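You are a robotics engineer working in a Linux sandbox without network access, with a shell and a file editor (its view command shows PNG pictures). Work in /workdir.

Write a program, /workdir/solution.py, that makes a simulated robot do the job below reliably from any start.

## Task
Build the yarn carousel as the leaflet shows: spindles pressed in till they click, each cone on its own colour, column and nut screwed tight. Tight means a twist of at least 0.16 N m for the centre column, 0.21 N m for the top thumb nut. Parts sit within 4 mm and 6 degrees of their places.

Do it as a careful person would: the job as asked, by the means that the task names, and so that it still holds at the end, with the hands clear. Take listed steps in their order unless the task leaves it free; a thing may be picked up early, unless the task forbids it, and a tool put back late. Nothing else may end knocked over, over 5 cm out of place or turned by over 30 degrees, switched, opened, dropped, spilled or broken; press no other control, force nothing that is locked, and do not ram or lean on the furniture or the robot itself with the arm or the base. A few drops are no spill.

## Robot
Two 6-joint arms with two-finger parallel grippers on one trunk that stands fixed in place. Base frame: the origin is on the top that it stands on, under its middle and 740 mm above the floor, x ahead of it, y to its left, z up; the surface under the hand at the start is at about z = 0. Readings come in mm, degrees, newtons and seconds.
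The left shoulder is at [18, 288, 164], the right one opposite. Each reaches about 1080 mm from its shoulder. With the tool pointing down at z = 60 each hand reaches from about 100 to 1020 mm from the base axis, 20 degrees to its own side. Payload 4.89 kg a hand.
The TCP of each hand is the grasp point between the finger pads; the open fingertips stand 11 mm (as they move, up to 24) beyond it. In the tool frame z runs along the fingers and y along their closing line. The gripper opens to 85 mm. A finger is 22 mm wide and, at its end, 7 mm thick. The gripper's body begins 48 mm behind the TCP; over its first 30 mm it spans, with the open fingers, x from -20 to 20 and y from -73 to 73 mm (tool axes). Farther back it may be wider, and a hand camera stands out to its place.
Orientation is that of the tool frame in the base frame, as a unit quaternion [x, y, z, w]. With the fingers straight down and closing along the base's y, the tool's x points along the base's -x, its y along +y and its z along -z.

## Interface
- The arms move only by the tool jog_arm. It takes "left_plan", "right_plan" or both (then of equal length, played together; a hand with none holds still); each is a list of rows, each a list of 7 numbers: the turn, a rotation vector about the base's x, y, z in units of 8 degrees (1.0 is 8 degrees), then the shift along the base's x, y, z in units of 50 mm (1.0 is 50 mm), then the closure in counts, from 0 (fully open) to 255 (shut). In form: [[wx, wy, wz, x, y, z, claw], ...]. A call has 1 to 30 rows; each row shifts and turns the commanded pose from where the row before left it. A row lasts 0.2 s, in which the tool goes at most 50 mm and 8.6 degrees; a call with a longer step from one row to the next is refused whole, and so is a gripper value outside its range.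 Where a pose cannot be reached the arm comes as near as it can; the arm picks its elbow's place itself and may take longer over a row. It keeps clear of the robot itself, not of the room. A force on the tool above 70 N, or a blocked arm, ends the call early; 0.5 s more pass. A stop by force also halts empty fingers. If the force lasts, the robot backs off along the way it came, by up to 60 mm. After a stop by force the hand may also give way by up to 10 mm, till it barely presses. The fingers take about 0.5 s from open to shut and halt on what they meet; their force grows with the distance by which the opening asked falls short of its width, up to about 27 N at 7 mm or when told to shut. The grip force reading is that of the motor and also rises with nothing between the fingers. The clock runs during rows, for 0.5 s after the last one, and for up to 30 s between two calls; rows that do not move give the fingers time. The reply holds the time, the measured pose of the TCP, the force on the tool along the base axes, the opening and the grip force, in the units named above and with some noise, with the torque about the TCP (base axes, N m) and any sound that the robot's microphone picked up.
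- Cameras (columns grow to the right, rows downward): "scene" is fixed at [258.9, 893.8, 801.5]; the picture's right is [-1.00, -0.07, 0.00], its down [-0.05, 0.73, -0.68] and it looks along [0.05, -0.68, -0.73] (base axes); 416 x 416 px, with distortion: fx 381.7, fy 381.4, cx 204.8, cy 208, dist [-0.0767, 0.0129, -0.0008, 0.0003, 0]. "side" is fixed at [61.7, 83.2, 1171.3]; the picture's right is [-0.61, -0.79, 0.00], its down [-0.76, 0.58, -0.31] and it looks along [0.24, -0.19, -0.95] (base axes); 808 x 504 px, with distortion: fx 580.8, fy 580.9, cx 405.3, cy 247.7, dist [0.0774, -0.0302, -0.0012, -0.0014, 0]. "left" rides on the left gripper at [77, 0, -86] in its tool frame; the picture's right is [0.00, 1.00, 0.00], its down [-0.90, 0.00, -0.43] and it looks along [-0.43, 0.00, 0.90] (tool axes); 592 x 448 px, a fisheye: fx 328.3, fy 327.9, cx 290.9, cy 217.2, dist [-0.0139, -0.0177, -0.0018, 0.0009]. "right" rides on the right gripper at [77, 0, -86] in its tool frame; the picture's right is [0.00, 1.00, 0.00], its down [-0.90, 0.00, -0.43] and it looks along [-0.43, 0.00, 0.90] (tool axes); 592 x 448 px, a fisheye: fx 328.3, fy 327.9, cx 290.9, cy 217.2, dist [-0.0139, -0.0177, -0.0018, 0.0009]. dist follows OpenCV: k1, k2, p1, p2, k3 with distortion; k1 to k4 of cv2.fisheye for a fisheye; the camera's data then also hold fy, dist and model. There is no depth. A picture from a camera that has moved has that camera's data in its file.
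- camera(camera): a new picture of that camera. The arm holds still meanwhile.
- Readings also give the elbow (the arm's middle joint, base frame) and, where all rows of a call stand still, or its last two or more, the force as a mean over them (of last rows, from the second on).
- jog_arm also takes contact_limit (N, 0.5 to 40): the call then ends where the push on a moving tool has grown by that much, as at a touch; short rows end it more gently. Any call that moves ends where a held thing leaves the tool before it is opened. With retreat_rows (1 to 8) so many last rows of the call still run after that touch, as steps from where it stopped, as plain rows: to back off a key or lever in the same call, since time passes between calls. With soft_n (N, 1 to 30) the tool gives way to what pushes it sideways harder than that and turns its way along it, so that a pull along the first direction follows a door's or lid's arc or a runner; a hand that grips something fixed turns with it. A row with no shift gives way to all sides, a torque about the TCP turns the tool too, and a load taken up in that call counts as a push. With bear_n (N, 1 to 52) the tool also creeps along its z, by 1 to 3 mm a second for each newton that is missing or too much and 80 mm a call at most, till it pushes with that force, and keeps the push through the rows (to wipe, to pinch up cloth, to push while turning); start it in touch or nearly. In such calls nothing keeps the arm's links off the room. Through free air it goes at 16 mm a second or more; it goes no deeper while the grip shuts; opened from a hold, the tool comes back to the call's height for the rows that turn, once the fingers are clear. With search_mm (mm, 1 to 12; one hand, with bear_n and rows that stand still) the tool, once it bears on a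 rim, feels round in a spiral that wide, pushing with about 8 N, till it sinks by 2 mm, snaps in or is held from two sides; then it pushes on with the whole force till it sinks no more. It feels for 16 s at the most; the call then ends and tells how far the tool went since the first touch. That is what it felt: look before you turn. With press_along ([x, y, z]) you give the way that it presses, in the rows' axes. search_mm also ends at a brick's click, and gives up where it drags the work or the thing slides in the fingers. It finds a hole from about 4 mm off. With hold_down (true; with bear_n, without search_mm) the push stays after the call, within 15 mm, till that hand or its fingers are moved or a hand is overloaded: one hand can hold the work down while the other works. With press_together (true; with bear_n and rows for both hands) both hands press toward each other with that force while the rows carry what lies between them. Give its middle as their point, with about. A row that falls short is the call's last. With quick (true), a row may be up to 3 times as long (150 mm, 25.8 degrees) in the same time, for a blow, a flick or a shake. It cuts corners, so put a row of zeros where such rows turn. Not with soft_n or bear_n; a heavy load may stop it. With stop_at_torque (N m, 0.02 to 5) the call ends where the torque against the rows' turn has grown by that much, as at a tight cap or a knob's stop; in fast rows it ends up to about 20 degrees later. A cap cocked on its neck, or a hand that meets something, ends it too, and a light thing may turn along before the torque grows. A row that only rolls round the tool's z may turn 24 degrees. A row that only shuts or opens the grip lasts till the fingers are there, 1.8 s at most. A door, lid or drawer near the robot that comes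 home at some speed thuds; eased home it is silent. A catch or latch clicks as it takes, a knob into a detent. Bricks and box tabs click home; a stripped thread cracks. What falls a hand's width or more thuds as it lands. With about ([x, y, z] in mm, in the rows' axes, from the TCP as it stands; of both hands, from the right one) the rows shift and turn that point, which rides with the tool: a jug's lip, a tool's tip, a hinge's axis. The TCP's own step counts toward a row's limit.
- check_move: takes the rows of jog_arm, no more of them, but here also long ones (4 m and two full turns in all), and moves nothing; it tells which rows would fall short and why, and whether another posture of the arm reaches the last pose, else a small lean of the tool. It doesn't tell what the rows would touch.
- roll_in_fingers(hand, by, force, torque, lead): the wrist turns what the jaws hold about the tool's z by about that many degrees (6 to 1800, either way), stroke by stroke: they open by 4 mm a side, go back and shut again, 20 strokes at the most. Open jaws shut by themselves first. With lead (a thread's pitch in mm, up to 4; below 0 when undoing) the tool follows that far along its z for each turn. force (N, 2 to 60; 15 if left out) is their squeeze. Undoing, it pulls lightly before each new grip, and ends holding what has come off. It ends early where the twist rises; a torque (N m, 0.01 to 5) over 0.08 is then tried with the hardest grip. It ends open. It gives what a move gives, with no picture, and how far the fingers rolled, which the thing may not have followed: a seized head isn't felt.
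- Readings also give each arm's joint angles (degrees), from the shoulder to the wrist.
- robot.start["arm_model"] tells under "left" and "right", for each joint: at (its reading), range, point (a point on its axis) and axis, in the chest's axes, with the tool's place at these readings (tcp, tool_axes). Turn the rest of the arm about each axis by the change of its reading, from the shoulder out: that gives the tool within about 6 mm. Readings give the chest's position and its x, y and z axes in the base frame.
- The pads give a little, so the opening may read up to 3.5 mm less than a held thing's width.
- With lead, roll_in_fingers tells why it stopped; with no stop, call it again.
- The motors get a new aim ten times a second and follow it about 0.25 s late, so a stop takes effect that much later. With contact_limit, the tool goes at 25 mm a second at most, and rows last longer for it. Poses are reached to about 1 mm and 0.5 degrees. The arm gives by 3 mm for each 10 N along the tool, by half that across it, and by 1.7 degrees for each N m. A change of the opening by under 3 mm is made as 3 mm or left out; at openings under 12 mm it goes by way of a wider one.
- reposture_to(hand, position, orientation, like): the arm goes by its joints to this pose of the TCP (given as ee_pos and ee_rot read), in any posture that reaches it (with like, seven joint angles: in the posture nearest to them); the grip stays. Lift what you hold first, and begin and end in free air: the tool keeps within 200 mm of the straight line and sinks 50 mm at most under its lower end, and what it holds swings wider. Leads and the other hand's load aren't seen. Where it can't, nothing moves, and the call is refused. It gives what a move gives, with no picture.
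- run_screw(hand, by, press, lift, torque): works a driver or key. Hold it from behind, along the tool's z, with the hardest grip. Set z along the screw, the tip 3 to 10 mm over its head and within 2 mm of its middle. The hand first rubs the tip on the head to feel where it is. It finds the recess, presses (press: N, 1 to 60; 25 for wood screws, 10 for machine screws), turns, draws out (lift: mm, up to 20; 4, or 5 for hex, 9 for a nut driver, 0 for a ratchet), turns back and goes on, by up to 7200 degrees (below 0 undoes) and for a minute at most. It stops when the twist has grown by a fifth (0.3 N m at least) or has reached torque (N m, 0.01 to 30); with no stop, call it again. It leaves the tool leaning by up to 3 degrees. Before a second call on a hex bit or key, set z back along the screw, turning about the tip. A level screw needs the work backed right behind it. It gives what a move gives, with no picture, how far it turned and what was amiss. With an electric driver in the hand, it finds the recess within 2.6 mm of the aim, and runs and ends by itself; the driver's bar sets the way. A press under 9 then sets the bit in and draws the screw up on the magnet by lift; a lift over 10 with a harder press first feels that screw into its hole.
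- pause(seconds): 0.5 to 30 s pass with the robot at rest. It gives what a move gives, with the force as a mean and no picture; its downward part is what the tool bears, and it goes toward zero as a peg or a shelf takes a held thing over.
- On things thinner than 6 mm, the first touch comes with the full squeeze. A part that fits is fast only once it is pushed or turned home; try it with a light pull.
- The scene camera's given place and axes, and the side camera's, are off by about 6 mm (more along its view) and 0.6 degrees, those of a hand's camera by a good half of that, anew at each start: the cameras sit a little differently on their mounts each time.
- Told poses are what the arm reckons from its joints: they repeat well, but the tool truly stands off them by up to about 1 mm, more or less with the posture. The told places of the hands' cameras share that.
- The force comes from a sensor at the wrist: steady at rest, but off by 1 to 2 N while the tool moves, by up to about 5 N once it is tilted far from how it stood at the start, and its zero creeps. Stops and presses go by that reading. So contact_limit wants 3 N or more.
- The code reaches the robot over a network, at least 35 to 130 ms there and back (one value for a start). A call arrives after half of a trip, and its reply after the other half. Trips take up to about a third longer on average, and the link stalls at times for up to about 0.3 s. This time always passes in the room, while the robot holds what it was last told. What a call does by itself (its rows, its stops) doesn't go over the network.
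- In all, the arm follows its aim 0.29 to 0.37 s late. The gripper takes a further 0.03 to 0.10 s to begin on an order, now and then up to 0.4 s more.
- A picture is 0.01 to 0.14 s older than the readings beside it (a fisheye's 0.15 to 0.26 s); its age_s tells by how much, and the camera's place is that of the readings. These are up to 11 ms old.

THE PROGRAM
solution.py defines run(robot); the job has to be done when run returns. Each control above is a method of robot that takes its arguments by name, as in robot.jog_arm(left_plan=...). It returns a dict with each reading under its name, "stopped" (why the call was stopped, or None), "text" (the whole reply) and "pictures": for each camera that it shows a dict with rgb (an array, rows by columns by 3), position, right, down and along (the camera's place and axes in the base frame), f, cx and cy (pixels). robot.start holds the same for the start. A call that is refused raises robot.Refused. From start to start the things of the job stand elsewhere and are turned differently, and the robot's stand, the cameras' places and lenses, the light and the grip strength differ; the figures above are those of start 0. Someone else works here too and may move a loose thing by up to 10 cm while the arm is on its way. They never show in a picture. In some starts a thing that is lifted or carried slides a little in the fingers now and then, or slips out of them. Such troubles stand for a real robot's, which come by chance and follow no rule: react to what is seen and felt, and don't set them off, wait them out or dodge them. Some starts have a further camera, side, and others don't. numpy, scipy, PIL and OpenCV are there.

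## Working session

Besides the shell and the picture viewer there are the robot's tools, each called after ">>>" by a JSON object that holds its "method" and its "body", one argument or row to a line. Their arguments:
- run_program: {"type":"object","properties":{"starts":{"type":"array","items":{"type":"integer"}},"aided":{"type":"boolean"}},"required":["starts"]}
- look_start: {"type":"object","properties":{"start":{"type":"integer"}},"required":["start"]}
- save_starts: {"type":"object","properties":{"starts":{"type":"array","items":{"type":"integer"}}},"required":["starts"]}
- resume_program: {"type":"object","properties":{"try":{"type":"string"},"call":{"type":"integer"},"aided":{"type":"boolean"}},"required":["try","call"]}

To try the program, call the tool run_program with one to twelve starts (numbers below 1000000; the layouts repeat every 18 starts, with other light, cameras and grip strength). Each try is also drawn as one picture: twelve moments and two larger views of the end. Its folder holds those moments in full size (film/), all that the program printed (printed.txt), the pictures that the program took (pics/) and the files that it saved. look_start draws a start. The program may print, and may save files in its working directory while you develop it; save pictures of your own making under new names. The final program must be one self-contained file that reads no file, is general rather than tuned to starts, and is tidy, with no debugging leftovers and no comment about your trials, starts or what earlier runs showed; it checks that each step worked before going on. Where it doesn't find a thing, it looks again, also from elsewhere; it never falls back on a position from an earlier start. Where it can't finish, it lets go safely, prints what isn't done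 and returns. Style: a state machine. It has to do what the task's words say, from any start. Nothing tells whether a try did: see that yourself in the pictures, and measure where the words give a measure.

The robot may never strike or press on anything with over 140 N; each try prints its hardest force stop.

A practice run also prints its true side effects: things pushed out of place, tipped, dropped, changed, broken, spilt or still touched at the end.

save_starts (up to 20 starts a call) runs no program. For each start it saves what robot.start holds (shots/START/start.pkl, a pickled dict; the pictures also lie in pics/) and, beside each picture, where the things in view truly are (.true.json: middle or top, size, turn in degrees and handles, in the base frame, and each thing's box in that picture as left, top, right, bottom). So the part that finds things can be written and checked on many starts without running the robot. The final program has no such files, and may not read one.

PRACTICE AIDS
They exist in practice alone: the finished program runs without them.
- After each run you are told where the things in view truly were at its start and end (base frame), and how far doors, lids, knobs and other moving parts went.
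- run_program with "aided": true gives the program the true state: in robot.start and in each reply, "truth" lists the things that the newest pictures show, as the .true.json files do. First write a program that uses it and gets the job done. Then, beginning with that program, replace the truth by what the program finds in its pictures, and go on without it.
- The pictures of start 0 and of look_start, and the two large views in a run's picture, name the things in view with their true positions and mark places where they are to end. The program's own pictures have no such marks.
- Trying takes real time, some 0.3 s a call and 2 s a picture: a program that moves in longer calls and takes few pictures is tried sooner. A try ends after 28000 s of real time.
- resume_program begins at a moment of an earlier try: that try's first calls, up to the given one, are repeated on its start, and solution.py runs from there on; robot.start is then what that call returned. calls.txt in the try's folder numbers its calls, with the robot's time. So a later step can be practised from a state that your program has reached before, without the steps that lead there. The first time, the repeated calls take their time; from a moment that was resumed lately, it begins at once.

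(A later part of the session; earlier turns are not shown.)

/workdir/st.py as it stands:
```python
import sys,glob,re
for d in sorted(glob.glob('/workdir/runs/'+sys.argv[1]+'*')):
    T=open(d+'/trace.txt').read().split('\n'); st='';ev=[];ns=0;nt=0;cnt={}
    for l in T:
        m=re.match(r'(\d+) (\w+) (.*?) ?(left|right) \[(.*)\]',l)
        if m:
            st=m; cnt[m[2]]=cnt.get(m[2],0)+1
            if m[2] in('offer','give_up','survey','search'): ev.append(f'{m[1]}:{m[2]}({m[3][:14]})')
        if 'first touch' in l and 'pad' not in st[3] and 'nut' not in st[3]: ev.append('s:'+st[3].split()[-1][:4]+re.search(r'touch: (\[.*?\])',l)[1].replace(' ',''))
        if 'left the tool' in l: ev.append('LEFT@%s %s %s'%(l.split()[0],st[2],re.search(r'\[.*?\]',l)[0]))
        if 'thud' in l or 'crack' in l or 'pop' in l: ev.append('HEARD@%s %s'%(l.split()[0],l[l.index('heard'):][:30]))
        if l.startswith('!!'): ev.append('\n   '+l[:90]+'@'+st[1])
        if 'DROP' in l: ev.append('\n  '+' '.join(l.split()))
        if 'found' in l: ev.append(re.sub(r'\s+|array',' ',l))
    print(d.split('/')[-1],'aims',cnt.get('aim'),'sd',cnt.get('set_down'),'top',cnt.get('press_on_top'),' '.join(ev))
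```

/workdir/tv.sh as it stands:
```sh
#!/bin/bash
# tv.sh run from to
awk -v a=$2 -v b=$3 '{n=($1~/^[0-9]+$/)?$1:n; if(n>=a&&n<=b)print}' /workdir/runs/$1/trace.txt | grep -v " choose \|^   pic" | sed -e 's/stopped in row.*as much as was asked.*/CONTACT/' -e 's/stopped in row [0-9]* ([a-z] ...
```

>>> {"method": "run_program", "body": {
  "starts": [82,83,85,86,87,88,89,90,91,92,94,97],
  "aided": false
}}

```text
start 82: the program ran to its end; ended at 1302 s after 551 calls; force stops 0; side effects: none; picture: runs/034_start82/film.png
truly, at the start (base frame, mm): iron foot middle [282.0, 83.0, 34.0], turned 0.0 degrees; thrust ring middle [453.0, 102.0, 4.0], turned 109.0 degrees; turntable middle [238.0, 307.0, 17.0], turned 161.0 degrees; yarn cone middle [106.0, 28.0, 32.0], turned -39.0 degrees; yarn cone middle [253.0, -211.0, 32.0], turned 121.0 degrees; yarn cone middle [560.0, -273.0, 32.0], turned 65.0 degrees; yarn cone middle [522.0, -169.0, 32.0], turned 123.0 degrees; yarn cone middle [111.0, -111.0, 32.0], turned -80.0 degrees; yarn cone middle [328.0, -104.0, 32.0], turned 37.0 degrees; yarn guide middle [468.0, 466.0, 8.0], turned -41.0 degrees; felt needle pad middle [249.0, -449.0, 8.0], turned -21.0 degrees; centre column middle [438.0, 327.0, 64.0], turned 4.0 degrees; cone spindle middle [414.0, -59.0, 56.0], turned 5.0 degrees; cone spindle middle [418.0, -101.0, 56.0], turned 5.0 degrees; cone spindle middle [422.0, -143.0, 56.0], turned 5.0 degrees; cone spindle middle [426.0, -185.0, 56.0], turned 5.0 degrees
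truly, at the end (base frame, mm): iron foot middle [282.0, 83.0, 34.0], turned 0.0 degrees; thrust ring middle [282.0, 84.0, 16.0], turned 103.0 degrees; turntable middle [283.0, 84.0, 37.0], turned 124.0 degrees; yarn cone middle [248.0, 135.0, 68.0], turned -10.0 degrees; yarn cone middle [221.0, 80.0, 68.0], turned 172.0 degrees; yarn cone middle [255.0, 28.0, 68.0], turned 46.0 degrees; yarn cone middle [318.0, 32.0, 68.0], turned 142.0 degrees; yarn cone middle [345.0, 88.0, 68.0], turned -73.0 degrees; yarn cone middle [311.0, 139.0, 68.0], turned -15.0 degrees; yarn guide middle [283.0, 83.0, 148.0], turned -116.0 degrees; felt needle pad middle [283.0, 83.0, 164.0], turned 68.0 degrees; centre column middle [282.0, 83.0, 119.0], turned -36.0 degrees; cone spindle middle [248.0, 135.0, 68.0], turned 47.0 degrees; cone spindle middle [221.0, 80.0, 68.0], turned 37.0 degrees; cone spindle middle [255.0, 28.0, 68.0], turned 36.0 degrees; cone spindle middle [317.0, 32.0, 68.0], turned 26.0 degrees
The carousel is built.

start 83: the program ran to its end; ended at 1293 s after 569 calls; force stops 0; side effects: none; picture: runs/034_start83/film.png
truly, at the start (base frame, mm): iron foot middle [324.0, -91.0, 34.0], turned 1.0 degrees; thrust ring middle [207.0, 265.0, 4.0], turned -124.0 degrees; turntable middle [155.0, 102.0, 17.0], turned 4.0 degrees; yarn cone middle [608.0, -434.0, 32.0], turned -158.0 degrees; yarn cone middle [276.0, -256.0, 32.0], turned -85.0 degrees; yarn cone middle [186.0, -345.0, 32.0], turned -27.0 degrees; yarn cone middle [190.0, -117.0, 32.0], turned -141.0 degrees; yarn cone middle [166.0, -241.0, 32.0], turned -176.0 degrees; yarn cone middle [297.0, -640.0, 32.0], turned 52.0 degrees; yarn guide middle [339.0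, 214.0, 8.0], turned 170.0 degrees; felt needle pad middle [254.0, -506.0, 8.0], turned -11.0 degrees; centre column middle [412.0, 101.0, 64.0], turned 38.0 degrees; cone spindle middle [435.0, -275.0, 56.0], turned 0.0 degrees; cone spindle middle [435.0, -317.0, 56.0], turned 0.0 degrees; cone spindle middle [435.0, -359.0, 56.0], turned 0.0 degrees; cone spindle middle [435.0, -401.0, 56.0], turned 0.0 degrees
truly, at the end (base frame, mm): iron foot middle [324.0, -91.0, 34.0], turned 1.0 degrees; thrust ring middle [324.0, -91.0, 16.0], turned -163.0 degrees; turntable middle [324.0, -91.0, 37.0], turned 1.0 degrees; yarn cone middle [387.0, -90.0, 68.0], turned -79.0 degrees; yarn cone middle [355.0, -37.0, 68.0], turned -125.0 degrees; yarn cone middle [293.0, -38.0, 68.0], turned -15.0 degrees; yarn cone middle [263.0, -92.0, 68.0], turned -119.0 degrees; yarn cone middle [295.0, -146.0, 68.0], turned 145.0 degrees; yarn cone middle [357.0, -144.0, 68.0], turned 141.0 degrees; yarn guide middle [324.0, -91.0, 148.0], turned 119.0 degrees; felt needle pad middle [324.0, -91.0, 164.0], turned 89.0 degrees; centre column middle [324.0, -91.0, 119.0], turned 27.0 degrees; cone spindle middle [386.0, -90.0, 68.0], turned -40.0 degrees; cone spindle middle [355.0, -37.0, 68.0], turned 113.0 degrees; cone spindle middle [293.0, -38.0, 68.0], turned 113.0 degrees; cone spindle middle [262.0, -92.0, 68.0], turned 112.0 degrees
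The carousel is built.

start 85: the program ran to its end; ended at 1332 s after 581 calls; force stops 0; side effects: none; picture: runs/034_start85/film.png
truly, at the start (base frame, mm): iron foot middle [361.0, -53.0, 34.0], turned 177.0 degrees; thrust ring middle [448.0, 310.0, 4.0], turned -169.0 degrees; turntable middle [198.0, 182.0, 17.0], turned -73.0 degrees; yarn cone middle [95.0, -185.0, 32.0], turned -133.0 degrees; yarn cone middle [345.0, -215.0, 32.0], turned 27.0 degrees; yarn cone middle [575.0, -353.0, 32.0], turned -93.0 degrees; yarn cone middle [398.0, -556.0, 32.0], turned 146.0 degrees; yarn cone middle [216.0, -215.0, 32.0], turned 46.0 degrees; yarn cone middle [91.0, -87.0, 32.0], turned 177.0 degrees; yarn guide middle [292.0, 435.0, 8.0], turned -90.0 degrees; felt needle pad middle [294.0, -420.0, 8.0], turned 80.0 degrees; centre column middle [466.0, 241.0, 64.0], turned -20.0 degrees; cone spindle middle [430.0, -179.0, 56.0], turned -4.0 degrees; cone spindle middle [427.0, -221.0, 56.0], turned -4.0 degrees; cone spindle middle [424.0, -263.0, 56.0], turned -4.0 degrees; cone spindle middle [421.0, -305.0, 56.0], turned -4.0 degrees
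truly, at the end (base frame, mm): iron foot middle [361.0, -53.0, 34.0], turned 177.0 degrees; thrust ring middle [361.0, -53.0, 16.0], turned 165.0 degrees; turntable middle [361.0, -53.0, 37.0], turned -85.0 degrees; yarn cone middle [367.0, -114.0, 68.0], turned -155.0 degrees; yarn cone middle [418.0, -80.0, 68.0], turned 46.0 degrees; yarn cone middle [413.0, -18.0, 68.0], turned -23.0 degrees; yarn cone middle [357.0, 9.0, 68.0], turned -165.0 degrees; yarn cone middle [306.0, -26.0, 68.0], turned 56.0 degrees; yarn cone middle [311.0, -88.0, 68.0], turned -142.0 degrees; yarn guide middle [360.0, -53.0, 148.0], turned 161.0 degrees; felt needle pad middle [361.0, -53.0, 164.0], turned 147.0 degrees; centre column middle [361.0, -53.0, 119.0], turned -60.0 degrees; cone spindle middle [366.0, -115.0, 68.0], turned -41.0 degrees; cone spindle middle [417.0, -80.0, 68.0], turned -34.0 degrees; cone spindle middle [413.0, -18.0, 68.0], turned -43.0 degrees; cone spindle middle [357.0, 9.0, 68.0], turned 108.0 degrees
yarn guide: the hand was stopped
The carousel is built.

start 86: the program ran to its end; ended at 1387 s after 608 calls; force stops 0; side effects: none; picture: runs/034_start86/film.png
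truly, at the start (base frame, mm): iron foot middle [303.0, -126.0, 34.0], turned 4.0 degrees; thrust ring middle [252.0, 273.0, 4.0], turned -142.0 degrees; turntable middle [217.0, 87.0, 17.0], turned -7.0 degrees; yarn cone middle [327.0, -595.0, 32.0], turned -85.0 degrees; yarn cone middle [394.0, -271.0, 32.0], turned 103.0 degrees; yarn cone middle [202.0, -529.0, 32.0], turned -147.0 degrees; yarn cone middle [445.0, -167.0, 32.0], turned 40.0 degrees; yarn cone middle [481.0, -406.0, 32.0], turned 111.0 degrees; yarn cone middle [152.0, -211.0, 32.0], turned -164.0 degrees; yarn guide middle [420.0, 389.0, 8.0], turned 54.0 degrees; felt needle pad middle [59.0, -165.0, 8.0], turned -99.0 degrees; centre column middle [467.0, 102.0, 64.0], turned 4.0 degrees; cone spindle middle [290.0, -339.0, 56.0], turned 26.0 degrees; cone spindle middle [309.0, -377.0, 56.0], turned 26.0 degrees; cone spindle middle [327.0, -415.0, 56.0], turned 26.0 degrees; cone spindle middle [345.0, -453.0, 56.0], turned 26.0 degrees
truly, at the end (base frame, mm): iron foot middle [303.0, -126.0, 34.0], turned 3.0 degrees; thrust ring middle [303.0, -126.0, 16.0], turned 168.0 degrees; turntable middle [303.0, -126.0, 37.0], turned -17.0 degrees; yarn cone middle [363.0, -144.0, 68.0], turned 23.0 degrees; yarn cone middle [349.0, -83.0, 68.0], turned 67.0 degrees; yarn cone middle [289.0, -64.0, 68.0], turned -95.0 degrees; yarn cone middle [245.0, -108.0, 68.0], turned 72.0 degrees; yarn cone middle [258.0, -167.0, 68.0], turned 81.0 degrees; yarn cone middle [317.0, -186.0, 68.0], turned -160.0 degrees; yarn guide middle [303.0, -126.0, 148.0], turned -18.0 degrees; felt needle pad middle [303.0, -126.0, 164.0], turned -142.0 degrees; centre column middle [303.0, -126.0, 119.0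], turned -5.0 degrees; cone spindle middle [362.0, -144.0, 68.0], turned 87.0 degrees; cone spindle middle [349.0, -84.0, 68.0], turned 97.0 degrees; cone spindle middle [289.0, -65.0, 68.0], turned 108.0 degrees; cone spindle middle [244.0, -107.0, 68.0], turned 109.0 degrees
The carousel is built.

start 87: the program ran to its end; ended at 1455 s after 655 calls; force stops 0; side effects: none; picture: runs/034_start87/film.png
truly, at the start (base frame, mm): iron foot middle [273.0, -57.0, 34.0], turned -12.0 degrees; thrust ring middle [263.0, 429.0, 4.0], turned -86.0 degrees; turntable middle [109.0, 209.0, 17.0], turned 82.0 degrees; yarn cone middle [392.0, 189.0, 32.0], turned 58.0 degrees; yarn cone middle [220.0, -201.0, 32.0], turned -98.0 degrees; yarn cone middle [346.0, -311.0, 32.0], turned -71.0 degrees; yarn cone middle [507.0, -387.0, 32.0], turned -75.0 degrees; yarn cone middle [473.0, -513.0, 32.0], turned 25.0 degrees; yarn cone middle [344.0, -558.0, 32.0], turned 102.0 degrees; yarn guide middle [487.0, 357.0, 8.0], turned -167.0 degrees; felt needle pad middle [319.0, -228.0, 8.0], turned -28.0 degrees; centre column middle [488.0, 216.0, 64.0], turned -23.0 degrees; cone spindle middle [431.0, -184.0, 56.0], turned 3.0 degrees; cone spindle middle [433.0, -226.0, 56.0], turned 3.0 degrees; cone spindle middle [435.0, -268.0, 56.0], turned 3.0 degrees; cone spindle middle [438.0, -310.0, 56.0], turned 3.0 degrees
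truly, at the end (base frame, mm): iron foot middle [273.0, -57.0, 34.0], turned -12.0 degrees; thrust ring middle [273.0, -57.0, 16.0], turned -175.0 degrees; turntable middle [273.0, -57.0, 37.0], turned 41.0 degrees; yarn cone middle [320.0, -16.0, 68.0], turned 28.0 degrees; yarn cone middle [261.0, 5.0, 68.0], turned -117.0 degrees; yarn cone middle [214.0, -36.0, 68.0], turned -20.0 degrees; yarn cone middle [227.0, -97.0, 68.0], turned 30.0 degrees; yarn cone middle [285.0, -117.0, 68.0], turned 68.0 degrees; yarn cone middle [332.0, -77.0, 68.0], turned 40.0 degrees; yarn guide middle [272.0, -57.0, 148.0], turned 161.0 degrees; felt needle pad middle [273.0, -57.0, 164.0], turned 6.0 degrees; centre column middle [273.0, -57.0, 119.0], turned -64.0 degrees; cone spindle middle [320.0, -16.0, 68.0], turned 36.0 degrees; cone spindle middle [261.0, 4.0, 68.0], turned -16.0 degrees; cone spindle middle [214.0, -36.0, 68.0], turned -15.0 degrees; cone spindle middle [226.0, -97.0, 68.0], turned 118.0 degrees
turntable: the hand was stopped
purple cone: it stuck on the way down
The carousel is built.

start 88: the program ran to its end; ended at 1492 s after 674 calls; force stops 0; side effects: none; picture: runs/034_start88/film.png
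truly, at the start (base frame, mm): iron foot middle [283.0, -107.0, 34.0], turned 0.0 degrees; thrust ring middle [332.0, 233.0, 4.0], turned 94.0 degrees; turntable middle [144.0, 117.0, 17.0], turned 2.0 degrees; yarn cone middle [218.0, -319.0, 32.0], turned -133.0 degrees; yarn cone middle [433.0, -130.0, 32.0], turned 78.0 degrees; yarn cone middle [302.0, -231.0, 32.0], turned -106.0 degrees; yarn cone middle [139.0, -538.0, 32.0], turned 27.0 degrees; yarn cone middle [310.0, -649.0, 32.0], turned -169.0 degrees; yarn cone middle [579.0, -379.0, 32.0], turned -16.0 degrees; yarn guide middle [447.0, 221.0, 8.0], turned 165.0 degrees; felt needle pad middle [338.0, -495.0, 8.0], turned 49.0 degrees; centre column middle [389.0, 84.0, 64.0], turned 4.0 degrees; cone spindle middle [435.0, -275.0, 56.0], turned 0.0 degrees; cone spindle middle [435.0, -317.0, 56.0], turned 0.0 degrees; cone spindle middle [435.0, -359.0, 56.0], turned 0.0 degrees; cone spindle middle [435.0, -401.0, 56.0], turned 0.0 degrees
truly, at the end (base frame, mm): iron foot middle [282.0, -107.0, 34.0], turned 0.0 degrees; thrust ring middle [282.0, -108.0, 16.0], turned 54.0 degrees; turntable middle [283.0, -107.0, 37.0], turned -2.0 degrees; yarn cone middle [345.0, -109.0, 68.0], turned -93.0 degrees; yarn cone middle [316.0, -54.0, 68.0], turned 36.0 degrees; yarn cone middle [254.0, -52.0, 68.0], turned -147.0 degrees; yarn cone middle [221.0, -105.0, 68.0], turned 159.0 degrees; yarn cone middle [251.0, -159.0, 68.0], turned -137.0 degrees; yarn cone middle [313.0, -161.0, 68.0], turned -15.0 degrees; yarn guide middle [282.0, -107.0, 148.0], turned 118.0 degrees; felt needle pad middle [282.0, -108.0, 164.0], turned 131.0 degrees; centre column middle [282.0, -107.0, 119.0], turned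 -5.0 degrees; cone spindle middle [345.0, -109.0, 68.0], turned -43.0 degrees; cone spindle middle [316.0, -54.0, 68.0], turned 151.0 degrees; cone spindle middle [254.0, -52.0, 68.0], turned 113.0 degrees; cone spindle middle [221.0, -105.0, 68.0], turned 113.0 degrees
spindle on orange: it did not find its socket
The carousel is built.

start 89: the program ran to its end; ended at 1269 s after 519 calls; force stops 0; side effects: none; picture: runs/034_start89/film.png
truly, at the start (base frame, mm): iron foot middle [283.0, 7.0, 34.0], turned 6.0 degrees; thrust ring middle [251.0, 441.0, 4.0], turned 95.0 degrees; turntable middle [302.0, 249.0, 17.0], turned -111.0 degrees; yarn cone middle [415.0, 8.0, 32.0], turned -25.0 degrees; yarn cone middle [165.0, -145.0, 32.0], turned 22.0 degrees; yarn cone middle [394.0, -487.0, 32.0], turned -134.0 degrees; yarn cone middle [206.0, -226.0, 32.0], turned -24.0 degrees; yarn cone middle [528.0, -285.0, 32.0], turned 3.0 degrees; yarn cone middle [106.0, -42.0, 32.0], turned 27.0 degrees; yarn guide middle [542.0, 417.0, 8.0], turned 80.0 degrees; felt needle pad middle [514.0, -394.0, 8.0], turned -46.0 degrees; centre column middle [522.0, 278.0, 64.0], turned 8.0 degrees; cone spindle middle [402.0, -217.0, 56.0], turned -27.0 degrees; cone spindle middle [383.0, -255.0, 56.0], turned -27.0 degrees; cone spindle middle [364.0, -292.0, 56.0], turned -27.0 degrees; cone spindle middle [345.0, -330.0, 56.0], turned -27.0 degrees
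truly, at the end (base frame, mm): iron foot middle [283.0, 7.0, 34.0], turned 6.0 degrees; thrust ring middle [283.0, 6.0, 16.0], turned 27.0 degrees; turntable middle [283.0, 7.0, 37.0], turned -137.0 degrees; yarn cone middle [239.0, -36.0, 68.0], turned -74.0 degrees; yarn cone middle [298.0, -54.0, 68.0], turned -7.0 degrees; yarn cone middle [343.0, -10.0, 68.0], turned -53.0 degrees; yarn cone middle [329.0, 50.0, 68.0], turned 66.0 degrees; yarn cone middle [269.0, 68.0, 68.0], turned -57.0 degrees; yarn cone middle [224.0, 25.0, 68.0], turned -43.0 degrees; yarn guide middle [283.0, 7.0, 148.0], turned -17.0 degrees; felt needle pad middle [283.0, 7.0, 164.0], turned 11.0 degrees; centre column middle [283.0, 7.0, 119.0], turned -41.0 degrees; cone spindle middle [238.0, -36.0, 68.0], turned -14.0 degrees; cone spindle middle [298.0, -54.0, 68.0], turned -26.0 degrees; cone spindle middle [343.0, -11.0, 68.0], turned -28.0 degrees; cone spindle middle [328.0, 49.0, 68.0], turned -28.0 degrees
The carousel is built.

start 90: the program ran to its end; ended at 1351 s after 632 calls; force stops 0; side effects: none; picture: runs/034_start90/film.png
truly, at the start (base frame, mm): iron foot middle [372.0, 73.0, 34.0], turned -5.0 degrees; thrust ring middle [326.0, 562.0, 4.0], turned -24.0 degrees; turntable middle [250.0, 345.0, 17.0], turned -84.0 degrees; yarn cone middle [218.0, 33.0, 32.0], turned -105.0 degrees; yarn cone middle [137.0, -294.0, 32.0], turned 117.0 degrees; yarn cone middle [634.0, -176.0, 32.0], turned -30.0 degrees; yarn cone middle [254.0, -335.0, 32.0], turned 9.0 degrees; yarn cone middle [109.0, 68.0, 32.0], turned -72.0 degrees; yarn cone middle [133.0, -111.0, 32.0], turned -108.0 degrees; yarn guide middle [549.0, 450.0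, 8.0], turned 4.0 degrees; felt needle pad middle [336.0, -129.0, 8.0], turned -169.0 degrees; centre column middle [463.0, 314.0, 64.0], turned -33.0 degrees; cone spindle middle [420.0, -115.0, 56.0], turned 8.0 degrees; cone spindle middle [426.0, -156.0, 56.0], turned 8.0 degrees; cone spindle middle [432.0, -198.0, 56.0], turned 8.0 degrees; cone spindle middle [438.0, -239.0, 56.0], turned 8.0 degrees
truly, at the end (base frame, mm): iron foot middle [372.0, 73.0, 34.0], turned -5.0 degrees; turntable middle [372.0, 72.0, 37.0], turned -142.0 degrees; yarn cone middle [324.0, 35.0, 68.0], turned -64.0 degrees; yarn cone middle [381.0, 12.0, 68.0], turned 87.0 degrees; yarn cone middle [430.0, 49.0, 68.0], turned 58.0 degrees; yarn cone middle [422.0, 111.0, 68.0], turned 128.0 degrees; yarn cone middle [364.0, 133.0, 68.0], turned 18.0 degrees; yarn cone middle [315.0, 96.0, 68.0], turned -86.0 degrees; yarn guide middle [372.0, 72.0, 148.0], turned -23.0 degrees; felt needle pad middle [371.0, 73.0, 164.0], turned -171.0 degrees; centre column middle [372.0, 73.0, 119.0], turned -63.0 degrees; cone spindle middle [323.0, 34.0, 68.0], turned 34.0 degrees; cone spindle middle [381.0, 11.0, 68.0], turned 36.0 degrees; cone spindle middle [430.0, 49.0, 68.0], turned 41.0 degrees; cone spindle middle [421.0, 111.0, 68.0], turned 118.0 degrees; cone spindle middle [363.0, 134.0, 68.0], turned 111.0 degrees
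thrust ring: it stuck on the way down
The carousel is built.

start 91: the program ran to its end; ended at 1310 s after 583 calls; force stops 0; side effects: none; picture: runs/034_start91/film.png
truly, at the start (base frame, mm): iron foot middle [306.0, 79.0, 34.0], turned 4.0 degrees; thrust ring middle [219.0, 501.0, 4.0], turned 56.0 degrees; turntable middle [261.0, 314.0, 17.0], turned 30.0 degrees; yarn cone middle [252.0, -312.0, 32.0], turned 104.0 degrees; yarn cone middle [257.0, -48.0, 32.0], turned -147.0 degrees; yarn cone middle [522.0, -257.0, 32.0], turned 41.0 degrees; yarn cone middle [95.0, -93.0, 32.0], turned 142.0 degrees; yarn cone middle [314.0, -199.0, 32.0], turned -87.0 degrees; yarn cone middle [552.0, -383.0, 32.0], turned -87.0 degrees; yarn guide middle [384.0, 555.0, 8.0], turned -151.0 degrees; felt needle pad middle [384.0, -359.0, 8.0], turned -141.0 degrees; centre column middle [527.0, 344.0, 64.0], turned 28.0 degrees; cone spindle middle [435.0, -75.0, 56.0], turned 0.0 degrees; cone spindle middle [435.0, -117.0, 56.0], turned 0.0 degrees; cone spindle middle [435.0, -159.0, 56.0], turned 0.0 degrees; cone spindle middle [435.0, -201.0, 56.0], turned 0.0 degrees
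truly, at the end (base frame, mm): iron foot middle [306.0, 79.0, 34.0], turned 4.0 degrees; thrust ring middle [306.0, 80.0, 16.0], turned -14.0 degrees; turntable middle [306.0, 80.0, 37.0], turned -10.0 degrees; yarn cone middle [367.0, 69.0, 68.0], turned 170.0 degrees; yarn cone middle [346.0, 128.0, 68.0], turned -77.0 degrees; yarn cone middle [286.0, 139.0, 68.0], turned 69.0 degrees; yarn cone middle [246.0, 92.0, 68.0], turned 122.0 degrees; yarn cone middle [266.0, 33.0, 68.0], turned 11.0 degrees; yarn cone middle [328.0, 22.0, 68.0], turned -35.0 degrees; yarn guide middle [306.0, 80.0, 148.0], turned 108.0 degrees; felt needle pad middle [306.0, 80.0, 164.0], turned -127.0 degrees; centre column middle [306.0, 79.0, 119.0], turned -12.0 degrees; cone spindle middle [367.0, 69.0, 68.0], turned 40.0 degrees; cone spindle middle [346.0, 127.0, 68.0], turned 42.0 degrees; cone spindle middle [285.0, 138.0, 68.0], turned 43.0 degrees; cone spindle middle [245.0, 91.0, 68.0], turned 32.0 degrees
felt pad: the hand was stopped
The carousel is built.

start 92: the program ran to its end; ended at 1475 s after 741 calls; force stops 0; side effects: none; picture: runs/034_start92/film.png
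truly, at the start (base frame, mm): iron foot middle [245.0, -48.0, 34.0], turned -1.0 degrees; thrust ring middle [236.0, 394.0, 4.0], turned -135.0 degrees; turntable middle [130.0, 216.0, 17.0], turned -18.0 degrees; yarn cone middle [418.0, -382.0, 32.0], turned 172.0 degrees; yarn cone middle [389.0, -71.0, 32.0], turned 33.0 degrees; yarn cone middle [384.0, -155.0, 32.0], turned 49.0 degrees; yarn cone middle [88.0, -125.0, 32.0], turned 123.0 degrees; yarn cone middle [237.0, -330.0, 32.0], turned 22.0 degrees; yarn cone middle [521.0, -253.0, 32.0], turned 19.0 degrees; yarn guide middle [471.0, 367.0, 8.0], turned -20.0 degrees; felt needle pad middle [495.0, -403.0, 8.0], turned -46.0 degrees; centre column middle [385.0, 218.0, 64.0], turned 31.0 degrees; cone spindle middle [340.0, -232.0, 56.0], turned -5.0 degrees; cone spindle middle [336.0, -274.0, 56.0], turned -5.0 degrees; cone spindle middle [333.0, -316.0, 56.0], turned -5.0 degrees; cone spindle middle [330.0, -358.0, 56.0], turned -5.0 degrees
truly, at the end (base frame, mm): iron foot middle [245.0, -47.0, 34.0], turned -1.0 degrees; thrust ring middle [245.0, -47.0, 16.0], turned 135.0 degrees; turntable middle [245.0, -47.0, 37.0], turned -41.0 degrees; yarn cone middle [293.0, -88.0, 68.0], turned -141.0 degrees; yarn cone middle [304.0, -26.0, 68.0], turned 68.0 degrees; yarn cone middle [257.0, 14.0, 68.0], turned 27.0 degrees; yarn cone middle [198.0, -6.0, 68.0], turned 112.0 degrees; yarn cone middle [187.0, -67.0, 68.0], turned 113.0 degrees; yarn cone middle [234.0, -108.0, 68.0], turned -50.0 degrees; yarn guide middle [245.0, -47.0, 148.0], turned -42.0 degrees; felt needle pad middle [245.0, -47.0, 164.0], turned 11.0 degrees; centre column middle [245.0, -47.0, 119.0], turned -9.0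 degrees; cone spindle middle [292.0, -88.0, 68.0], turned -45.0 degrees; cone spindle middle [304.0, -27.0, 68.0], turned -15.0 degrees; cone spindle middle [257.0, 14.0, 68.0], turned 115.0 degrees; cone spindle middle [198.0, -6.0, 68.0], turned 127.0 degrees
spindle on blue: it did not find its socket
orange cone: it is not where it was
The carousel is built.

start 94: the program ran to its end; ended at 1291 s after 569 calls; force stops 0; side effects: none; picture: runs/034_start94/film.png
truly, at the start (base frame, mm): iron foot middle [214.0, 144.0, 34.0], turned -175.0 degrees; thrust ring middle [153.0, 579.0, 4.0], turned 29.0 degrees; turntable middle [272.0, 391.0, 17.0], turned 86.0 degrees; yarn cone middle [364.0, 168.0, 32.0], turned -42.0 degrees; yarn cone middle [130.0, -51.0, 32.0], turned 151.0 degrees; yarn cone middle [156.0, -149.0, 32.0], turned 123.0 degrees; yarn cone middle [277.0, -207.0, 32.0], turned 32.0 degrees; yarn cone middle [340.0, 78.0, 32.0], turned -171.0 degrees; yarn cone middle [544.0, -203.0, 32.0], turned 165.0 degrees; yarn guide middle [295.0, 591.0, 8.0], turned -70.0 degrees; felt needle pad middle [183.0, -263.0, 8.0], turned 109.0 degrees; centre column middle [520.0, 335.0, 64.0], turned -31.0 degrees; cone spindle middle [393.0, -27.0, 56.0], turned 1.0 degrees; cone spindle middle [393.0, -69.0, 56.0], turned 1.0 degrees; cone spindle middle [394.0, -111.0, 56.0], turned 1.0 degrees; cone spindle middle [394.0, -153.0, 56.0], turned 1.0 degrees
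truly, at the end (base frame, mm): iron foot middle [214.0, 145.0, 34.0], turned -175.0 degrees; thrust ring middle [214.0, 145.0, 16.0], turned -79.0 degrees; turntable middle [214.0, 144.0, 37.0], turned 22.0 degrees; yarn cone middle [272.0, 168.0, 68.0], turned -75.0 degrees; yarn cone middle [223.0, 206.0, 68.0], turned -169.0 degrees; yarn cone middle [166.0, 182.0, 68.0], turned -149.0 degrees; yarn cone middle [156.0, 121.0, 68.0], turned 101.0 degrees; yarn cone middle [206.0, 83.0, 68.0], turned -173.0 degrees; yarn cone middle [263.0, 106.0, 68.0], turned -87.0 degrees; yarn guide middle [214.0, 145.0, 148.0], turned 141.0 degrees; felt needle pad middle [214.0, 144.0, 164.0], turned 136.0 degrees; centre column middle [214.0, 145.0, 119.0], turned -141.0 degrees; cone spindle middle [271.0, 168.0, 68.0], turned 54.0 degrees; cone spindle middle [222.0, 206.0, 68.0], turned 54.0 degrees; cone spindle middle [165.0, 182.0, 68.0], turned 42.0 degrees; cone spindle middle [156.0, 121.0, 68.0], turned 21.0 degrees
The carousel is built.

start 97: the program ran to its end; ended at 1342 s after 634 calls; force stops 0; side effects: none; picture: runs/034_start97/film.png
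truly, at the start (base frame, mm): iron foot middle [241.0, 76.0, 34.0], turned 5.0 degrees; thrust ring middle [485.0, 144.0, 4.0], turned 179.0 degrees; turntable middle [246.0, 490.0, 17.0], turned -5.0 degrees; yarn cone middle [81.0, -235.0, 32.0], turned 93.0 degrees; yarn cone middle [448.0, -12.0, 32.0], turned 56.0 degrees; yarn cone middle [115.0, -315.0, 32.0], turned -123.0 degrees; yarn cone middle [264.0, -347.0, 32.0], turned 15.0 degrees; yarn cone middle [289.0, -58.0, 32.0], turned -73.0 degrees; yarn cone middle [340.0, -241.0, 32.0], turned -177.0 degrees; yarn guide middle [462.0, 523.0, 8.0], turned 11.0 degrees; felt needle pad middle [214.0, -64.0, 8.0], turned -27.0 degrees; centre column middle [419.0, 391.0, 64.0], turned 4.0 degrees; cone spindle middle [418.0, -95.0, 56.0], turned -1.0 degrees; cone spindle middle [417.0, -137.0, 56.0], turned -1.0 degrees; cone spindle middle [416.0, -179.0, 56.0], turned -1.0 degrees; cone spindle middle [416.0, -221.0, 56.0], turned -1.0 degrees
truly, at the end (base frame, mm): iron foot middle [241.0, 76.0, 34.0], turned 5.0 degrees; thrust ring middle [241.0, 76.0, 16.0], turned 148.0 degrees; turntable middle [241.0, 76.0, 37.0], turned -88.0 degrees; yarn cone middle [244.0, 14.0, 68.0], turned 55.0 degrees; yarn cone middle [297.0, 47.0, 68.0], turned 77.0 degrees; yarn cone middle [294.0, 110.0, 68.0], turned -32.0 degrees; yarn cone middle [239.0, 138.0, 68.0], turned 36.0 degrees; yarn cone middle [186.0, 105.0, 68.0], turned -144.0 degrees; yarn cone middle [189.0, 43.0, 68.0], turned -76.0 degrees; yarn guide middle [241.0, 76.0, 148.0], turned -88.0 degrees; felt needle pad middle [241.0, 76.0, 164.0], turned -17.0 degrees; centre column middle [241.0, 76.0, 119.0], turned -56.0 degrees; cone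 spindle middle [244.0, 14.0, 68.0], turned 21.0 degrees; cone spindle middle [296.0, 48.0, 68.0], turned 31.0 degrees; cone spindle middle [294.0, 109.0, 68.0], turned 41.0 degrees; cone spindle middle [239.0, 138.0, 68.0], turned 42.0 degrees
yellow cone: no grip can be reached
yellow cone: the hand was stopped
The carousel is built.
```

```bash
cd /workdir && cp -r src src_v6 && cp solution.py sol_v6_dev.py; python3 st.py 034 | cut -c1-300 | grep -v "is built"
```

```text
034_start82 aims 21 sd 3 top 6 
034_start83 aims 22 sd 4 top 6 
034_start85 aims 21 sd 2 top 6 LEFT@468 take [293.3, 436.2, 50.0] 
   !! yarn guide: the hand was stopped@462 470:search(yarn guide)  found ( ([295.4, 431.4, 0. ]),  ([ 0., 0., 100.])) s:guid[-1.4,0.9,-0.4] 
034_start86 aims 23 sd 4 top 7 s:ring[-0.2,0.6,-40.0] HEARD@436 heard: pop / stopped in row 8  
034_start87 aims 22 sd 3 top 6 LEFT@110 take [112.6, 206.0, 72.2] 
   !! turntable: the hand was stopped@105 112:search(turntable)  found ( ([110., 209., 0.]),  ([ 0., 0., 100.])) 
   !! purple cone: it stuck on the way down@528 s:colu[0.0,-0.1,0.0] 
034_start88 aims 21 sd 3 top 6 
   !! spindle on orange: it did not find its socket@148 
034_start89 aims 21 sd 2 top 6 s:turn[-0.5,-0.7,0.0] s:colu[-0.2,-0.1,0.0] 
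034_start90 aims 22 sd 3 top 6 s:ring[-1.1,0.5,-5.7] 
   !! thrust ring: it stuck on the way down@81 s:ring[-0.6,-0.5,0.0] 
034_start91 aims 24 sd 4 top 6 s:guid[0.2,-1.4,-41.5] LEFT@505 take [382.9, -359.9, 24.5] LEFT@506 take [382.7, -359.9, 51.1] 
   !! felt pad: the hand was stopped@501 508:search(felt pad)  found ( ([ 381.6, -360.2, 0. ]),  ([ 0., 0., 100.])) 
034_start92 aims 23 sd 4 top 6 
   !! spindle on blue: it did not find its socket@324 
   !! orange cone: it is not where it was@458 461:survey(orange cone) 
034_start94 aims 22 sd 4 top 6 
034_start97 aims 23 sd 4 top 6 s:ring[-0.5,0.2,-39.3] 
   !! yellow cone: no grip can be reached@356 372:search(yellow cone)  found ( ([ 115.6, -315.1, 0. ]),  ([ 0., 0., 100.])) 
   !! yellow cone: the hand was stopped@391 
```

```bash
cd /workdir && echo == 88; ./tv.sh 034_start88 140 222 130 | grep -v "^ *check" | awk 'NR<22 || NR>40' | head -50; echo == 92; ./tv.sh 034_start92 316 396 130 | awk 'NR<14 || NR>34' | head -40; echo == 86;  ./tv.sh 034_start86 424 452 150
```

```text
== 88
 140 right 258.4 [434.4, -316.1, 93.0] F [0.2, -0.5, -0.3] op 34.1 [8.0] 
 142 right 260.2 [435.1, -315.8, 94.0] F [0.0, -0.2, -0.7] op 34.1 [8.0] 
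 145 right 265.1 [435.5, -315.3, 123.9] F [-0.1, -0.1, -1.2] op 12.0 [12.0] 
 held [-0.6 0. 82. ] -0.6 under 41.9 op 12.0
145 carry spindle on orange right [ 437.1 -315.3 124.5 -75. 0. ]
147 align spindle on orange right [315.3 -52.7 143. 35. -0.6]
 held [-0.7 0. 82. ] -0.6 under 60.4 op 12.0
148 probe spindle on orange right [315.3 -52.7 143. 35. -0.6]
 152 right 279.0 [315.5, -51.7, 117.4] F [0.4, -1.2, 1.3] op 12.0 [5.0] CONTACT
 157 right 285.7 [315.9, -52.6, 117.1] F [0.0, -1.7, 0.9] op 12.0 [5.0] CONTACT
 162 right 292.6 [314.9, -50.4, 116.6] F [0.8, -0.6, 0.7] op 12.0 [5.0] CONTACT
 167 right 299.4 [314.2, -50.8, 116.8] F [0.9, -0.7, 1.3] op 12.0 [5.0] CONTACT
 172 right 306.4 [313.4, -51.7, 116.7] F [0.7, -0.8, 0.5] op 12.0 [5.0] CONTACT
 177 right 313.4 [313.5, -53.7, 115.1] F [-0.1, -0.8, -0.5] op 12.0 [5.0] CONTACT
 182 right 320.3 [314.8, -53.3, 116.3] F [0.6, -1.0, -0.6] op 12.0 [5.0] CONTACT
 187 right 327.1 [317.3, -50.9, 117.3] F [0.1, -1.0, 1.2] op 12.0 [5.0] CONTACT
 192 right 333.9 [313.5, -49.1, 117.1] F [0.1, -0.7, 0.8] op 12.0 [5.0] CONTACT
 197 right 340.7 [312.4, -50.8, 116.8] F [0.1, -1.7, 1.3] op 12.0 [5.0] CONTACT
 202 right 347.6 [312.6, -54.0, 116.8] F [0.7, -0.7, 1.4] op 12.0 [5.0] CONTACT
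 207 right 354.6 [313.4, -55.1, 115.1] F [0.4, -0.5, -0.8] op 12.0 [5.0] CONTACT
 212 right 361.5 [317.4, -53.7, 117.0] F [0.0, -0.2, 0.5] op 12.0 [5.0] CONTACT
== 92
 317 right 516.0 [325.0, -397.9, 94.6] F [0.4, 0.3, 0.4] op 34.1 [8.0] 
 320 right 520.5 [324.3, -397.8, 124.2] F [0.0, -0.2, 0.0] op 12.0 [12.0] 
 held [-0.3 -0. 82.6] -0.3 under 41.6 op 12.0
320 carry spindle on blue right [ 324.5 -398.2 123.7 -75. 0. ]
323 align spindle on blue right [184.8 -69.5 143.6 45. -0.3]
 held [-0.4 0.9 82.6] -0.3 under 61.8 op 12.0
324 probe spindle on blue right [184.8 -69.5 143.6 45. -0.3]
 328 right 534.3 [185.5, -69.2, 116.1] F [0.1, 0.1, 0.4] op 12.0 [5.0] CONTACT
 333 right 540.1 [188.2, -69.8, 118.1] F [0.0, 0.0, 1.7] op 12.0 [5.0] CONTACT
 338 right 545.8 [185.0, -67.5, 118.1] F [0.6, 0.1, 1.6] op 12.0 [5.0] CONTACT
 343 right 551.6 [185.5, -67.9, 117.7] F [0.1, 0.2, 1.8] op 12.0 [5.0] CONTACT
 348 right 557.5 [184.0, -69.8, 117.2] F [-0.4, 0.3, 1.8] op 12.0 [5.0] CONTACT
 353 right 563.5 [185.1, -70.5, 117.6] F [-0.4, 0.3, 2.2] op 12.0 [5.0] CONTACT
== 86
 424 right 772.3 [481.1, -406.1, 51.1] F [0.0, -0.4, 1.0] op 55.2 [8.0] 
 427 right 777.1 [480.9, -406.3, 80.4] F [0.4, 0.1, 0.3] op 33.6 [12.0] 
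 held [-0.1 0. 51.1] 0.1 under 29.3 op 33.6
427 carry blue cone right [ 481.6 -405.7 81.2 -15. 0. ]
429 align blue cone right [ 257.7 -166.4 187.6 -45. 0.1]
 held [-0. 0.3 51.1] 0.1 under 136.0 op 33.6
430 insert blue cone right [ 257.7 -166.4 187.6 -45. 0.1]
 434 right 789.7 [257.9, -166.0, 156.2] F [0.5, -0.1, 0.3] op 33.6 [5.0] 
 held [-0. 0.3 51.1] 0.1 under 105.1 op 33.6
434 slide_home blue cone right [ 257.9 -166.1 156.1 -45. 0.1]
 435 right 794.3 [257.6, -166.0, 91.2] F [0.5, -0.2, 0.5] op 33.6 [9.0] 
 436 right 796.5 [257.8, -166.1, 87.4] F [0.9, 0.2, 1.2] op 33.6 [5.0] heard: pop / CONTACT
 held [-0. 0.3 51.1] 0.1 under 36.3 op 33.6
436 release blue cone right [ 257.8 -166.1 87.4 -45. 0.2]
 437 right 798.1 [257.8, -166.1, 87.3] F [0.7, -0.1, 0.6] op 47.5 [] heard: snap
438 verify blue cone right [ 257.8 -166.1 145. -45. 0.2]
439 press_on_top spindle on blue right [ 257.8 -166.1 145. -45. 0.2]
 446 right 812.9 [258.4, -166.9, 134.3] F [-0.1, -0.5, 4.7] op 0.0 [31.0] CONTACT
447 approach purple cone right [ 258.4 -166.9 169.3 -45. 0.1]
 check ["right hand would fall short: row 17 (row 17: the arm would meet the robot's body; short by 8.0 mm and 0.0 degrees; no clear postur"]
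 check ["right hand would fall short: row 17 (row 17: the arm would meet the robot's body; short by 7.0 mm and 0.0 degrees; no clear postur"]
 check ["right hand would fall short: row 17 (row 17: the arm would meet the robot's body; short by 9.0 mm and 0.0 degrees; no clear postur"]
 check ["right hand would fall short: row 17 (row 17: the arm would meet the robot's body; short by 7.0 mm and 0.0 degrees; no clear postur"]
 check ["right hand would fall short: row 17 (row 17: the arm would meet the robot's body; short by 8.0 mm and 0.0 degrees; no clear postur"]
 check ["right hand would fall short: row 17 (row 17: the arm would meet the robot's body; short by 7.0 mm and 0.0 degrees; no clear postur"]
 check ["right hand would fall short: row 17 (row 17: the arm would meet the robot's body; short by 8.0 mm and 0.0 degrees; no clear postur"]
 check ["right hand would fall short: row 17 (row 17: the arm would meet the robot's body; short by 7.0 mm and 0.0 degrees; no clear postur"]
```

```bash
cd /workdir && echo == 97; ./tv.sh 034_start97 356 425 190 | cut -c1-190| head -70; echo == 87; ./tv.sh 034_start87 518 545 150;  echo == 90; ./tv.sh 034_start90 74 100 150
```

```text
== 97
356 approach yellow cone right [297.7 47.9 145. 49.9 -0.3]
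 check ["right hand would fall short: row 14, 17 (row 14: the arm would meet the robot's body; short by 4.0 mm and 0.0 degrees; no clear po"]
 check ["right hand would fall short: row 17 (row 17: the arm would meet the robot's body; short by 9.0 mm and 0.0 degrees; no clear postur"]
 check ["right hand would fall short: row 14, 15, 16, 17 (row 14: the arm would meet the robot's body; short by 19.0 mm and 0.0 degrees; no"]
 check ["right hand would fall short: row 14, 17 (row 14: the arm would meet the robot's body; short by 4.0 mm and 0.0 degrees; no clear po"]
 check ["right hand would fall short: row 17 (row 17: the arm would meet the robot's body; short by 8.0 mm and 0.0 degrees; no clear postur"]
 check ["right hand would fall short: row 17 (row 17: the arm would meet the robot's body; short by 9.0 mm and 0.0 degrees; no clear postur"]
 check ["right hand would fall short: row 15, 16, 17 (row 15: the arm would meet the robot's body; short by 8.0 mm and 0.0 degrees; no clea"]
 check ["right hand would fall short: row 16, 17 (row 16: the arm would meet the robot's body; short by 3.0 mm and 0.0 degrees; no clear po"]
 check ["right hand would fall short: row 17 (row 17: the arm would meet the robot's body; short by 3.0 mm and 0.0 degrees; no clear postur"]
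 check ["right hand would fall short: row 14, 15, 16, 17 (row 14: the arm would meet the robot's body; short by 19.0 mm and 0.0 degrees; no"]
 check ["right hand would fall short: row 14, 16, 17 (row 14: the arm would meet the robot's body; short by 6.0 mm and 0.0 degrees; no clea"]
 check ["right hand would fall short: row 14, 15, 16, 17 (row 14: the arm would meet the robot's body; short by 13.0 mm and 0.0 degrees; no"]
 check ["right hand would fall short: row 14, 15, 16, 17 (row 14: the arm would meet the robot's body; short by 36.0 mm and 0.0 degrees; no"]
 check ["right hand would fall short: row 15, 16, 17 (row 15: the arm would meet the robot's body; short by 8.0 mm and 0.0 degrees; no clea"]
!! yellow cone: no grip can be reached
370 recover yellow cone right [297.7 47.9 145. 49.9 -0.3]
372 search yellow cone right [297.9 47.6 194.7 49.9 -0.3]
 found (array([ 115.6, -315.1, 0. ]), array([ 0., 0., 100.]))
381 approach yellow cone right [ 43.3 -276.9 225.5 -28. 20. ]
 check ["right hand would fall short: row 17 (row 17: the arm would meet the robot's body; short by 5.0 mm and 0.0 degrees; no clear postur"]
 check ["right hand would fall short: row 17 (row 17: the arm would meet the robot's body; short by 8.0 mm and 0.0 degrees; no clear postur"]
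 check ["right hand would fall short: row 14, 16, 17 (row 14: the arm would meet the robot's body; short by 10.0 mm and 0.0 degrees; no cle"]
 check ["right hand would fall short: row 17 (row 17: the arm would meet the robot's body; short by 5.0 mm and 0.0 degrees; no clear postur"]
 check ["right hand would fall short: row 17 (row 17: the arm would meet the robot's body; short by 9.0 mm and 0.0 degrees; no clear postur"]
 check ["right hand would fall short: row 17 (row 17: the arm would meet the robot's body; short by 8.0 mm and 0.0 degrees; no clear postur"]
 check ["right hand would fall short: row 14, 16, 17 (row 14: the arm would meet the robot's body; short by 10.0 mm and 0.0 degrees; no cle"]
390 aim yellow cone right [ 159.4 -271.4 105.4 45. -45. ]
391 take yellow cone right [ 159.4 -271.4 105.4 45. -45. ]
 393 right 641.1 [124.8, -306.9, 57.2] F [-2.3, -0.6, -1.2] op 55.2 [8.0] right hand out of reach, approached as far as the arm can: row 17 (row 17: the arm would meet the robot's body; shor
!! yellow cone: the hand was stopped
393 recover yellow cone right [ 124.8 -306.9 57.2 45.3 -45.1]
395 approach yellow cone right [ 149.7 -281.7 92.5 45.3 -45.1]
 check ["right hand would fall short: row 17 (row 17: the arm would meet the robot's body; short by 7.0 mm and 0.0 degrees; no clear postur"]
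 check ["right hand would fall short: row 17 (row 17: the arm would meet the robot's body; short by 9.0 mm and 0.0 degrees; no clear postur"]
 check ["right hand would fall short: row 14, 15, 16, 17 (row 14: the arm would meet the robot's body; short by 18.0 mm and 0.0 degrees; no"]
 check ["right hand would fall short: row 17 (row 17: the arm would meet the robot's body; short by 7.0 mm and 0.0 degrees; no clear postur"]
 check ["right hand would fall short: row 17 (row 17: the arm would meet the robot's body; short by 9.0 mm and 0.0 degrees; no clear postur"]
 check ["right hand would fall short: row 17 (row 17: the arm would meet the robot's body; short by 9.0 mm and 0.0 degrees; no clear postur"]
403 aim yellow cone right [ 131.9 -255.6 105.4 75. -45. ]
404 take yellow cone right [ 131.9 -255.6 105.4 75. -45. ]
 406 right 653.9 [117.2, -306.9, 52.1] F [-1.6, -1.1, -1.4] op 55.2 [8.0] 
 409 right 658.5 [117.2, -306.8, 81.9] F [-1.6, -0.8, -2.4] op 33.6 [12.0] 
 held [-30.4 -0. 43.2] -44.9 under 29.8 op 33.6
409 carry yellow cone right [ 117.9 -307. 82.2 75. -45. ]
409 set_down yellow cone right [ 117.9 -307. 82.2 75. -45. ]
 413 right 664.0 [139.4, -130.6, 60.1] F [-1.9, -1.4, -1.4] op 33.6 [6.0] 
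 414 right 666.7 [139.3, -130.5, 52.5] F [-1.6, -0.7, -0.9] op 33.6 [4.0] CONTACT
416 approach yellow cone right [ 139.4 -130.5 109. 84.9 -44.7]
418 aim yellow cone right [ 140. -140. 112.2 45. 0. ]
419 take yellow cone right [ 140. -140. 112.2 45. 0. ]
 421 right 679.7 [139.1, -140.3, 51.2] F [-0.8, -0.6, -0.3] op 55.6 [8.0] 
 424 right 684.5 [139.0, -140.7, 80.5] F [-0.5, -0.7, -0.3] op 33.6 [12.0] 
 held [ 0.6 -0. 51.2] -0.2 under 29.3 op 33.6
424 carry yellow cone right [ 139. -140.4 81.2 45. 0. ]
== 87
 518 right 886.5 [343.8, -556.7, 50.9] F [-0.2, -0.1, -0.2] op 55.6 [8.0] 
 521 right 891.1 [343.4, -556.3, 81.0] F [-0.7, -0.4, -0.5] op 32.5 [12.0] 
 held [ 0. -0. 50.9] -0.0 under 30.1 op 32.5
521 carry purple cone right [ 343.8 -556.8 81.2 -45. 0. ]
523 align purple cone right [330.8 -77.8 187.4 65. -0. ]
 held [ 0. -0. 50.9] -0.0 under 136.8 op 31.6
524 insert purple cone right [330.8 -77.8 187.4 65. -0. ]
 528 right 904.1 [331.3, -77.8, 155.3] F [-0.2, -0.3, -0.1] op 31.6 [5.0] 
 held [ 0. -0. 50.9] -0.0 under 104.4 op 31.6
528 slide_home purple cone right [331.1 -77.5 155.3 65. -0. ]
 529 right 908.5 [331.6, -77.6, 92.4] F [-0.7, -0.4, 3.1] op 31.6 [9.0] 
 530 right 910.1 [331.8, -77.4, 92.4] F [-1.0, 0.1, 1.9] op 31.6 [5.0] CONTACT
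 531 right 912.0 [331.9, -77.3, 92.5] F [-0.5, 0.1, 2.1] op 31.6 [10.0] CONTACT
!! purple cone: it stuck on the way down
 held [ 0. -0. 50.9] -0.0 under 41.6 op 31.6
531 recover purple cone right [331.9 -77.3 92.5 64.8 -0.2]
 532 right 918.3 [331.2, -78.2, 170.5] F [-0.4, -0.1, -0.5] op 31.3 [np.float64(12.1)] 
532 carry purple cone right [331.9 -77.3 170.4 64.8 -0.2]
534 align purple cone right [ 331.2 -77.7 187.4 -105.1 -0. ]
 held [ 0.1 -0.4 56.9] -0.0 under 129.7 op 31.3
535 insert purple cone right [ 331.2 -77.7 187.4 -105.1 -0. ]
 539 right 931.6 [332.3, -75.4, 160.9] F [-0.7, -0.5, 0.0] op 31.3 [5.0] 
 held [ 0.1 -0.4 56.9] -0.0 under 104.0 op 31.3
539 slide_home purple cone right [ 333.3 -74.6 162.6 -105.1 -0. ]
 540 right 935.9 [332.8, -75.2, 99.0] F [-0.4, 0.1, -0.2] op 31.3 [9.0] 
 541 right 938.6 [333.3, -74.9, 92.3] F [-0.5, -0.5, 4.8] op 31.3 [5.0] 
 held [ 0.1 -0.4 56.9] -0.0 under 35.4 op 31.3
541 release purple cone right [ 333.3 -74.6 90.6 -105.1 -0. ]
543 verify purple cone right [ 332.4 -75.1 142.3 -105. 0.1]
544 approach centre column right [ 332.4 -75.1 142.3 -105. 0.1]
== 90
75 align thrust ring left [372.6 72.2 114.5 -30. -0.1]
 held [ 0.3 0.2 21.5] -0.1 under 91.8 op 53.5
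76 insert thrust ring left [372.6 72.2 114.5 -30. -0.1]
 80 left 131.0 [372.5, 71.8, 72.7] F [0.5, -0.1, 0.1] op 53.5 [5.0] CONTACT
 81 left 134.0 [371.4, 72.2, 66.8] F [0.5, 0.2, 0.9] op 53.5 [6.0, 4.0, [0, 0, -1]] went: [-1.1, 0.5, -5.7] / : it sank and bears again, or is held fr
 held [ 0.3 0.2 21.5] -0.1 under 45.3 op 53.5
81 slide_home thrust ring left [371.4 72.2 66.8 -30.1 0.1]
 82 left 135.3 [371.5, 72.4, 65.9] F [0.5, 0.5, 0.1] op 53.5 [9.0] CONTACT
 83 left 136.8 [371.5, 72.4, 65.8] F [0.0, 0.1, 0.1] op 53.5 [5.0] CONTACT
 84 left 138.6 [371.4, 72.7, 64.8] F [0.6, 0.0, -0.3] op 53.5 [10.0] CONTACT
!! thrust ring: it stuck on the way down
 held [ 0.3 0.2 21.5] -0.1 under 43.3 op 53.5
84 recover thrust ring left [371.4 72.7 64.8 -30.1 0. ]
 85 left 141.1 [371.5, 72.3, 84.4] F [0.1, 0.3, -0.5] op 53.5 [np.float64(10.0)] 
85 carry thrust ring left [371.4 72.7 83.5 -30.1 0. ]
87 align thrust ring left [372.1 72.1 114.5 -70.2 -0.1]
 held [ 0.6 0.7 21.4] 9.0 under 93.5 op 53.5
88 insert thrust ring left [372.1 72.1 114.5 -70.2 -0.1]
 92 left 150.7 [371.3, 74.9, 73.1] F [0.2, -0.2, 0.3] op 53.5 [5.0] CONTACT
 93 left 159.9 [370.5, 74.5, 34.2] F [0.1, 1.1, 0.3] op 53.5 [6.0, 5.0, [0, 0, -1]] went: [-0.6, -0.5, 0.0] / : it sank and bears again, or is held fr
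 held [ 0.6 0.7 21.4] 9.0 under 13.0 op 53.5
93 slide_home thrust ring left [370.5 74.5 34.2 -70.4 8.7]
 held [ 0.6 0.7 21.4] 9.0 under 13.0 op 53.5
93 release thrust ring left [370.5 74.5 34.2 -70.4 8.7]
95 verify thrust ring left [370.5 74.5 64. -70.4 8.7]
96 approach turntable left [370.5 74.5 64. -70.4 8.7]
```

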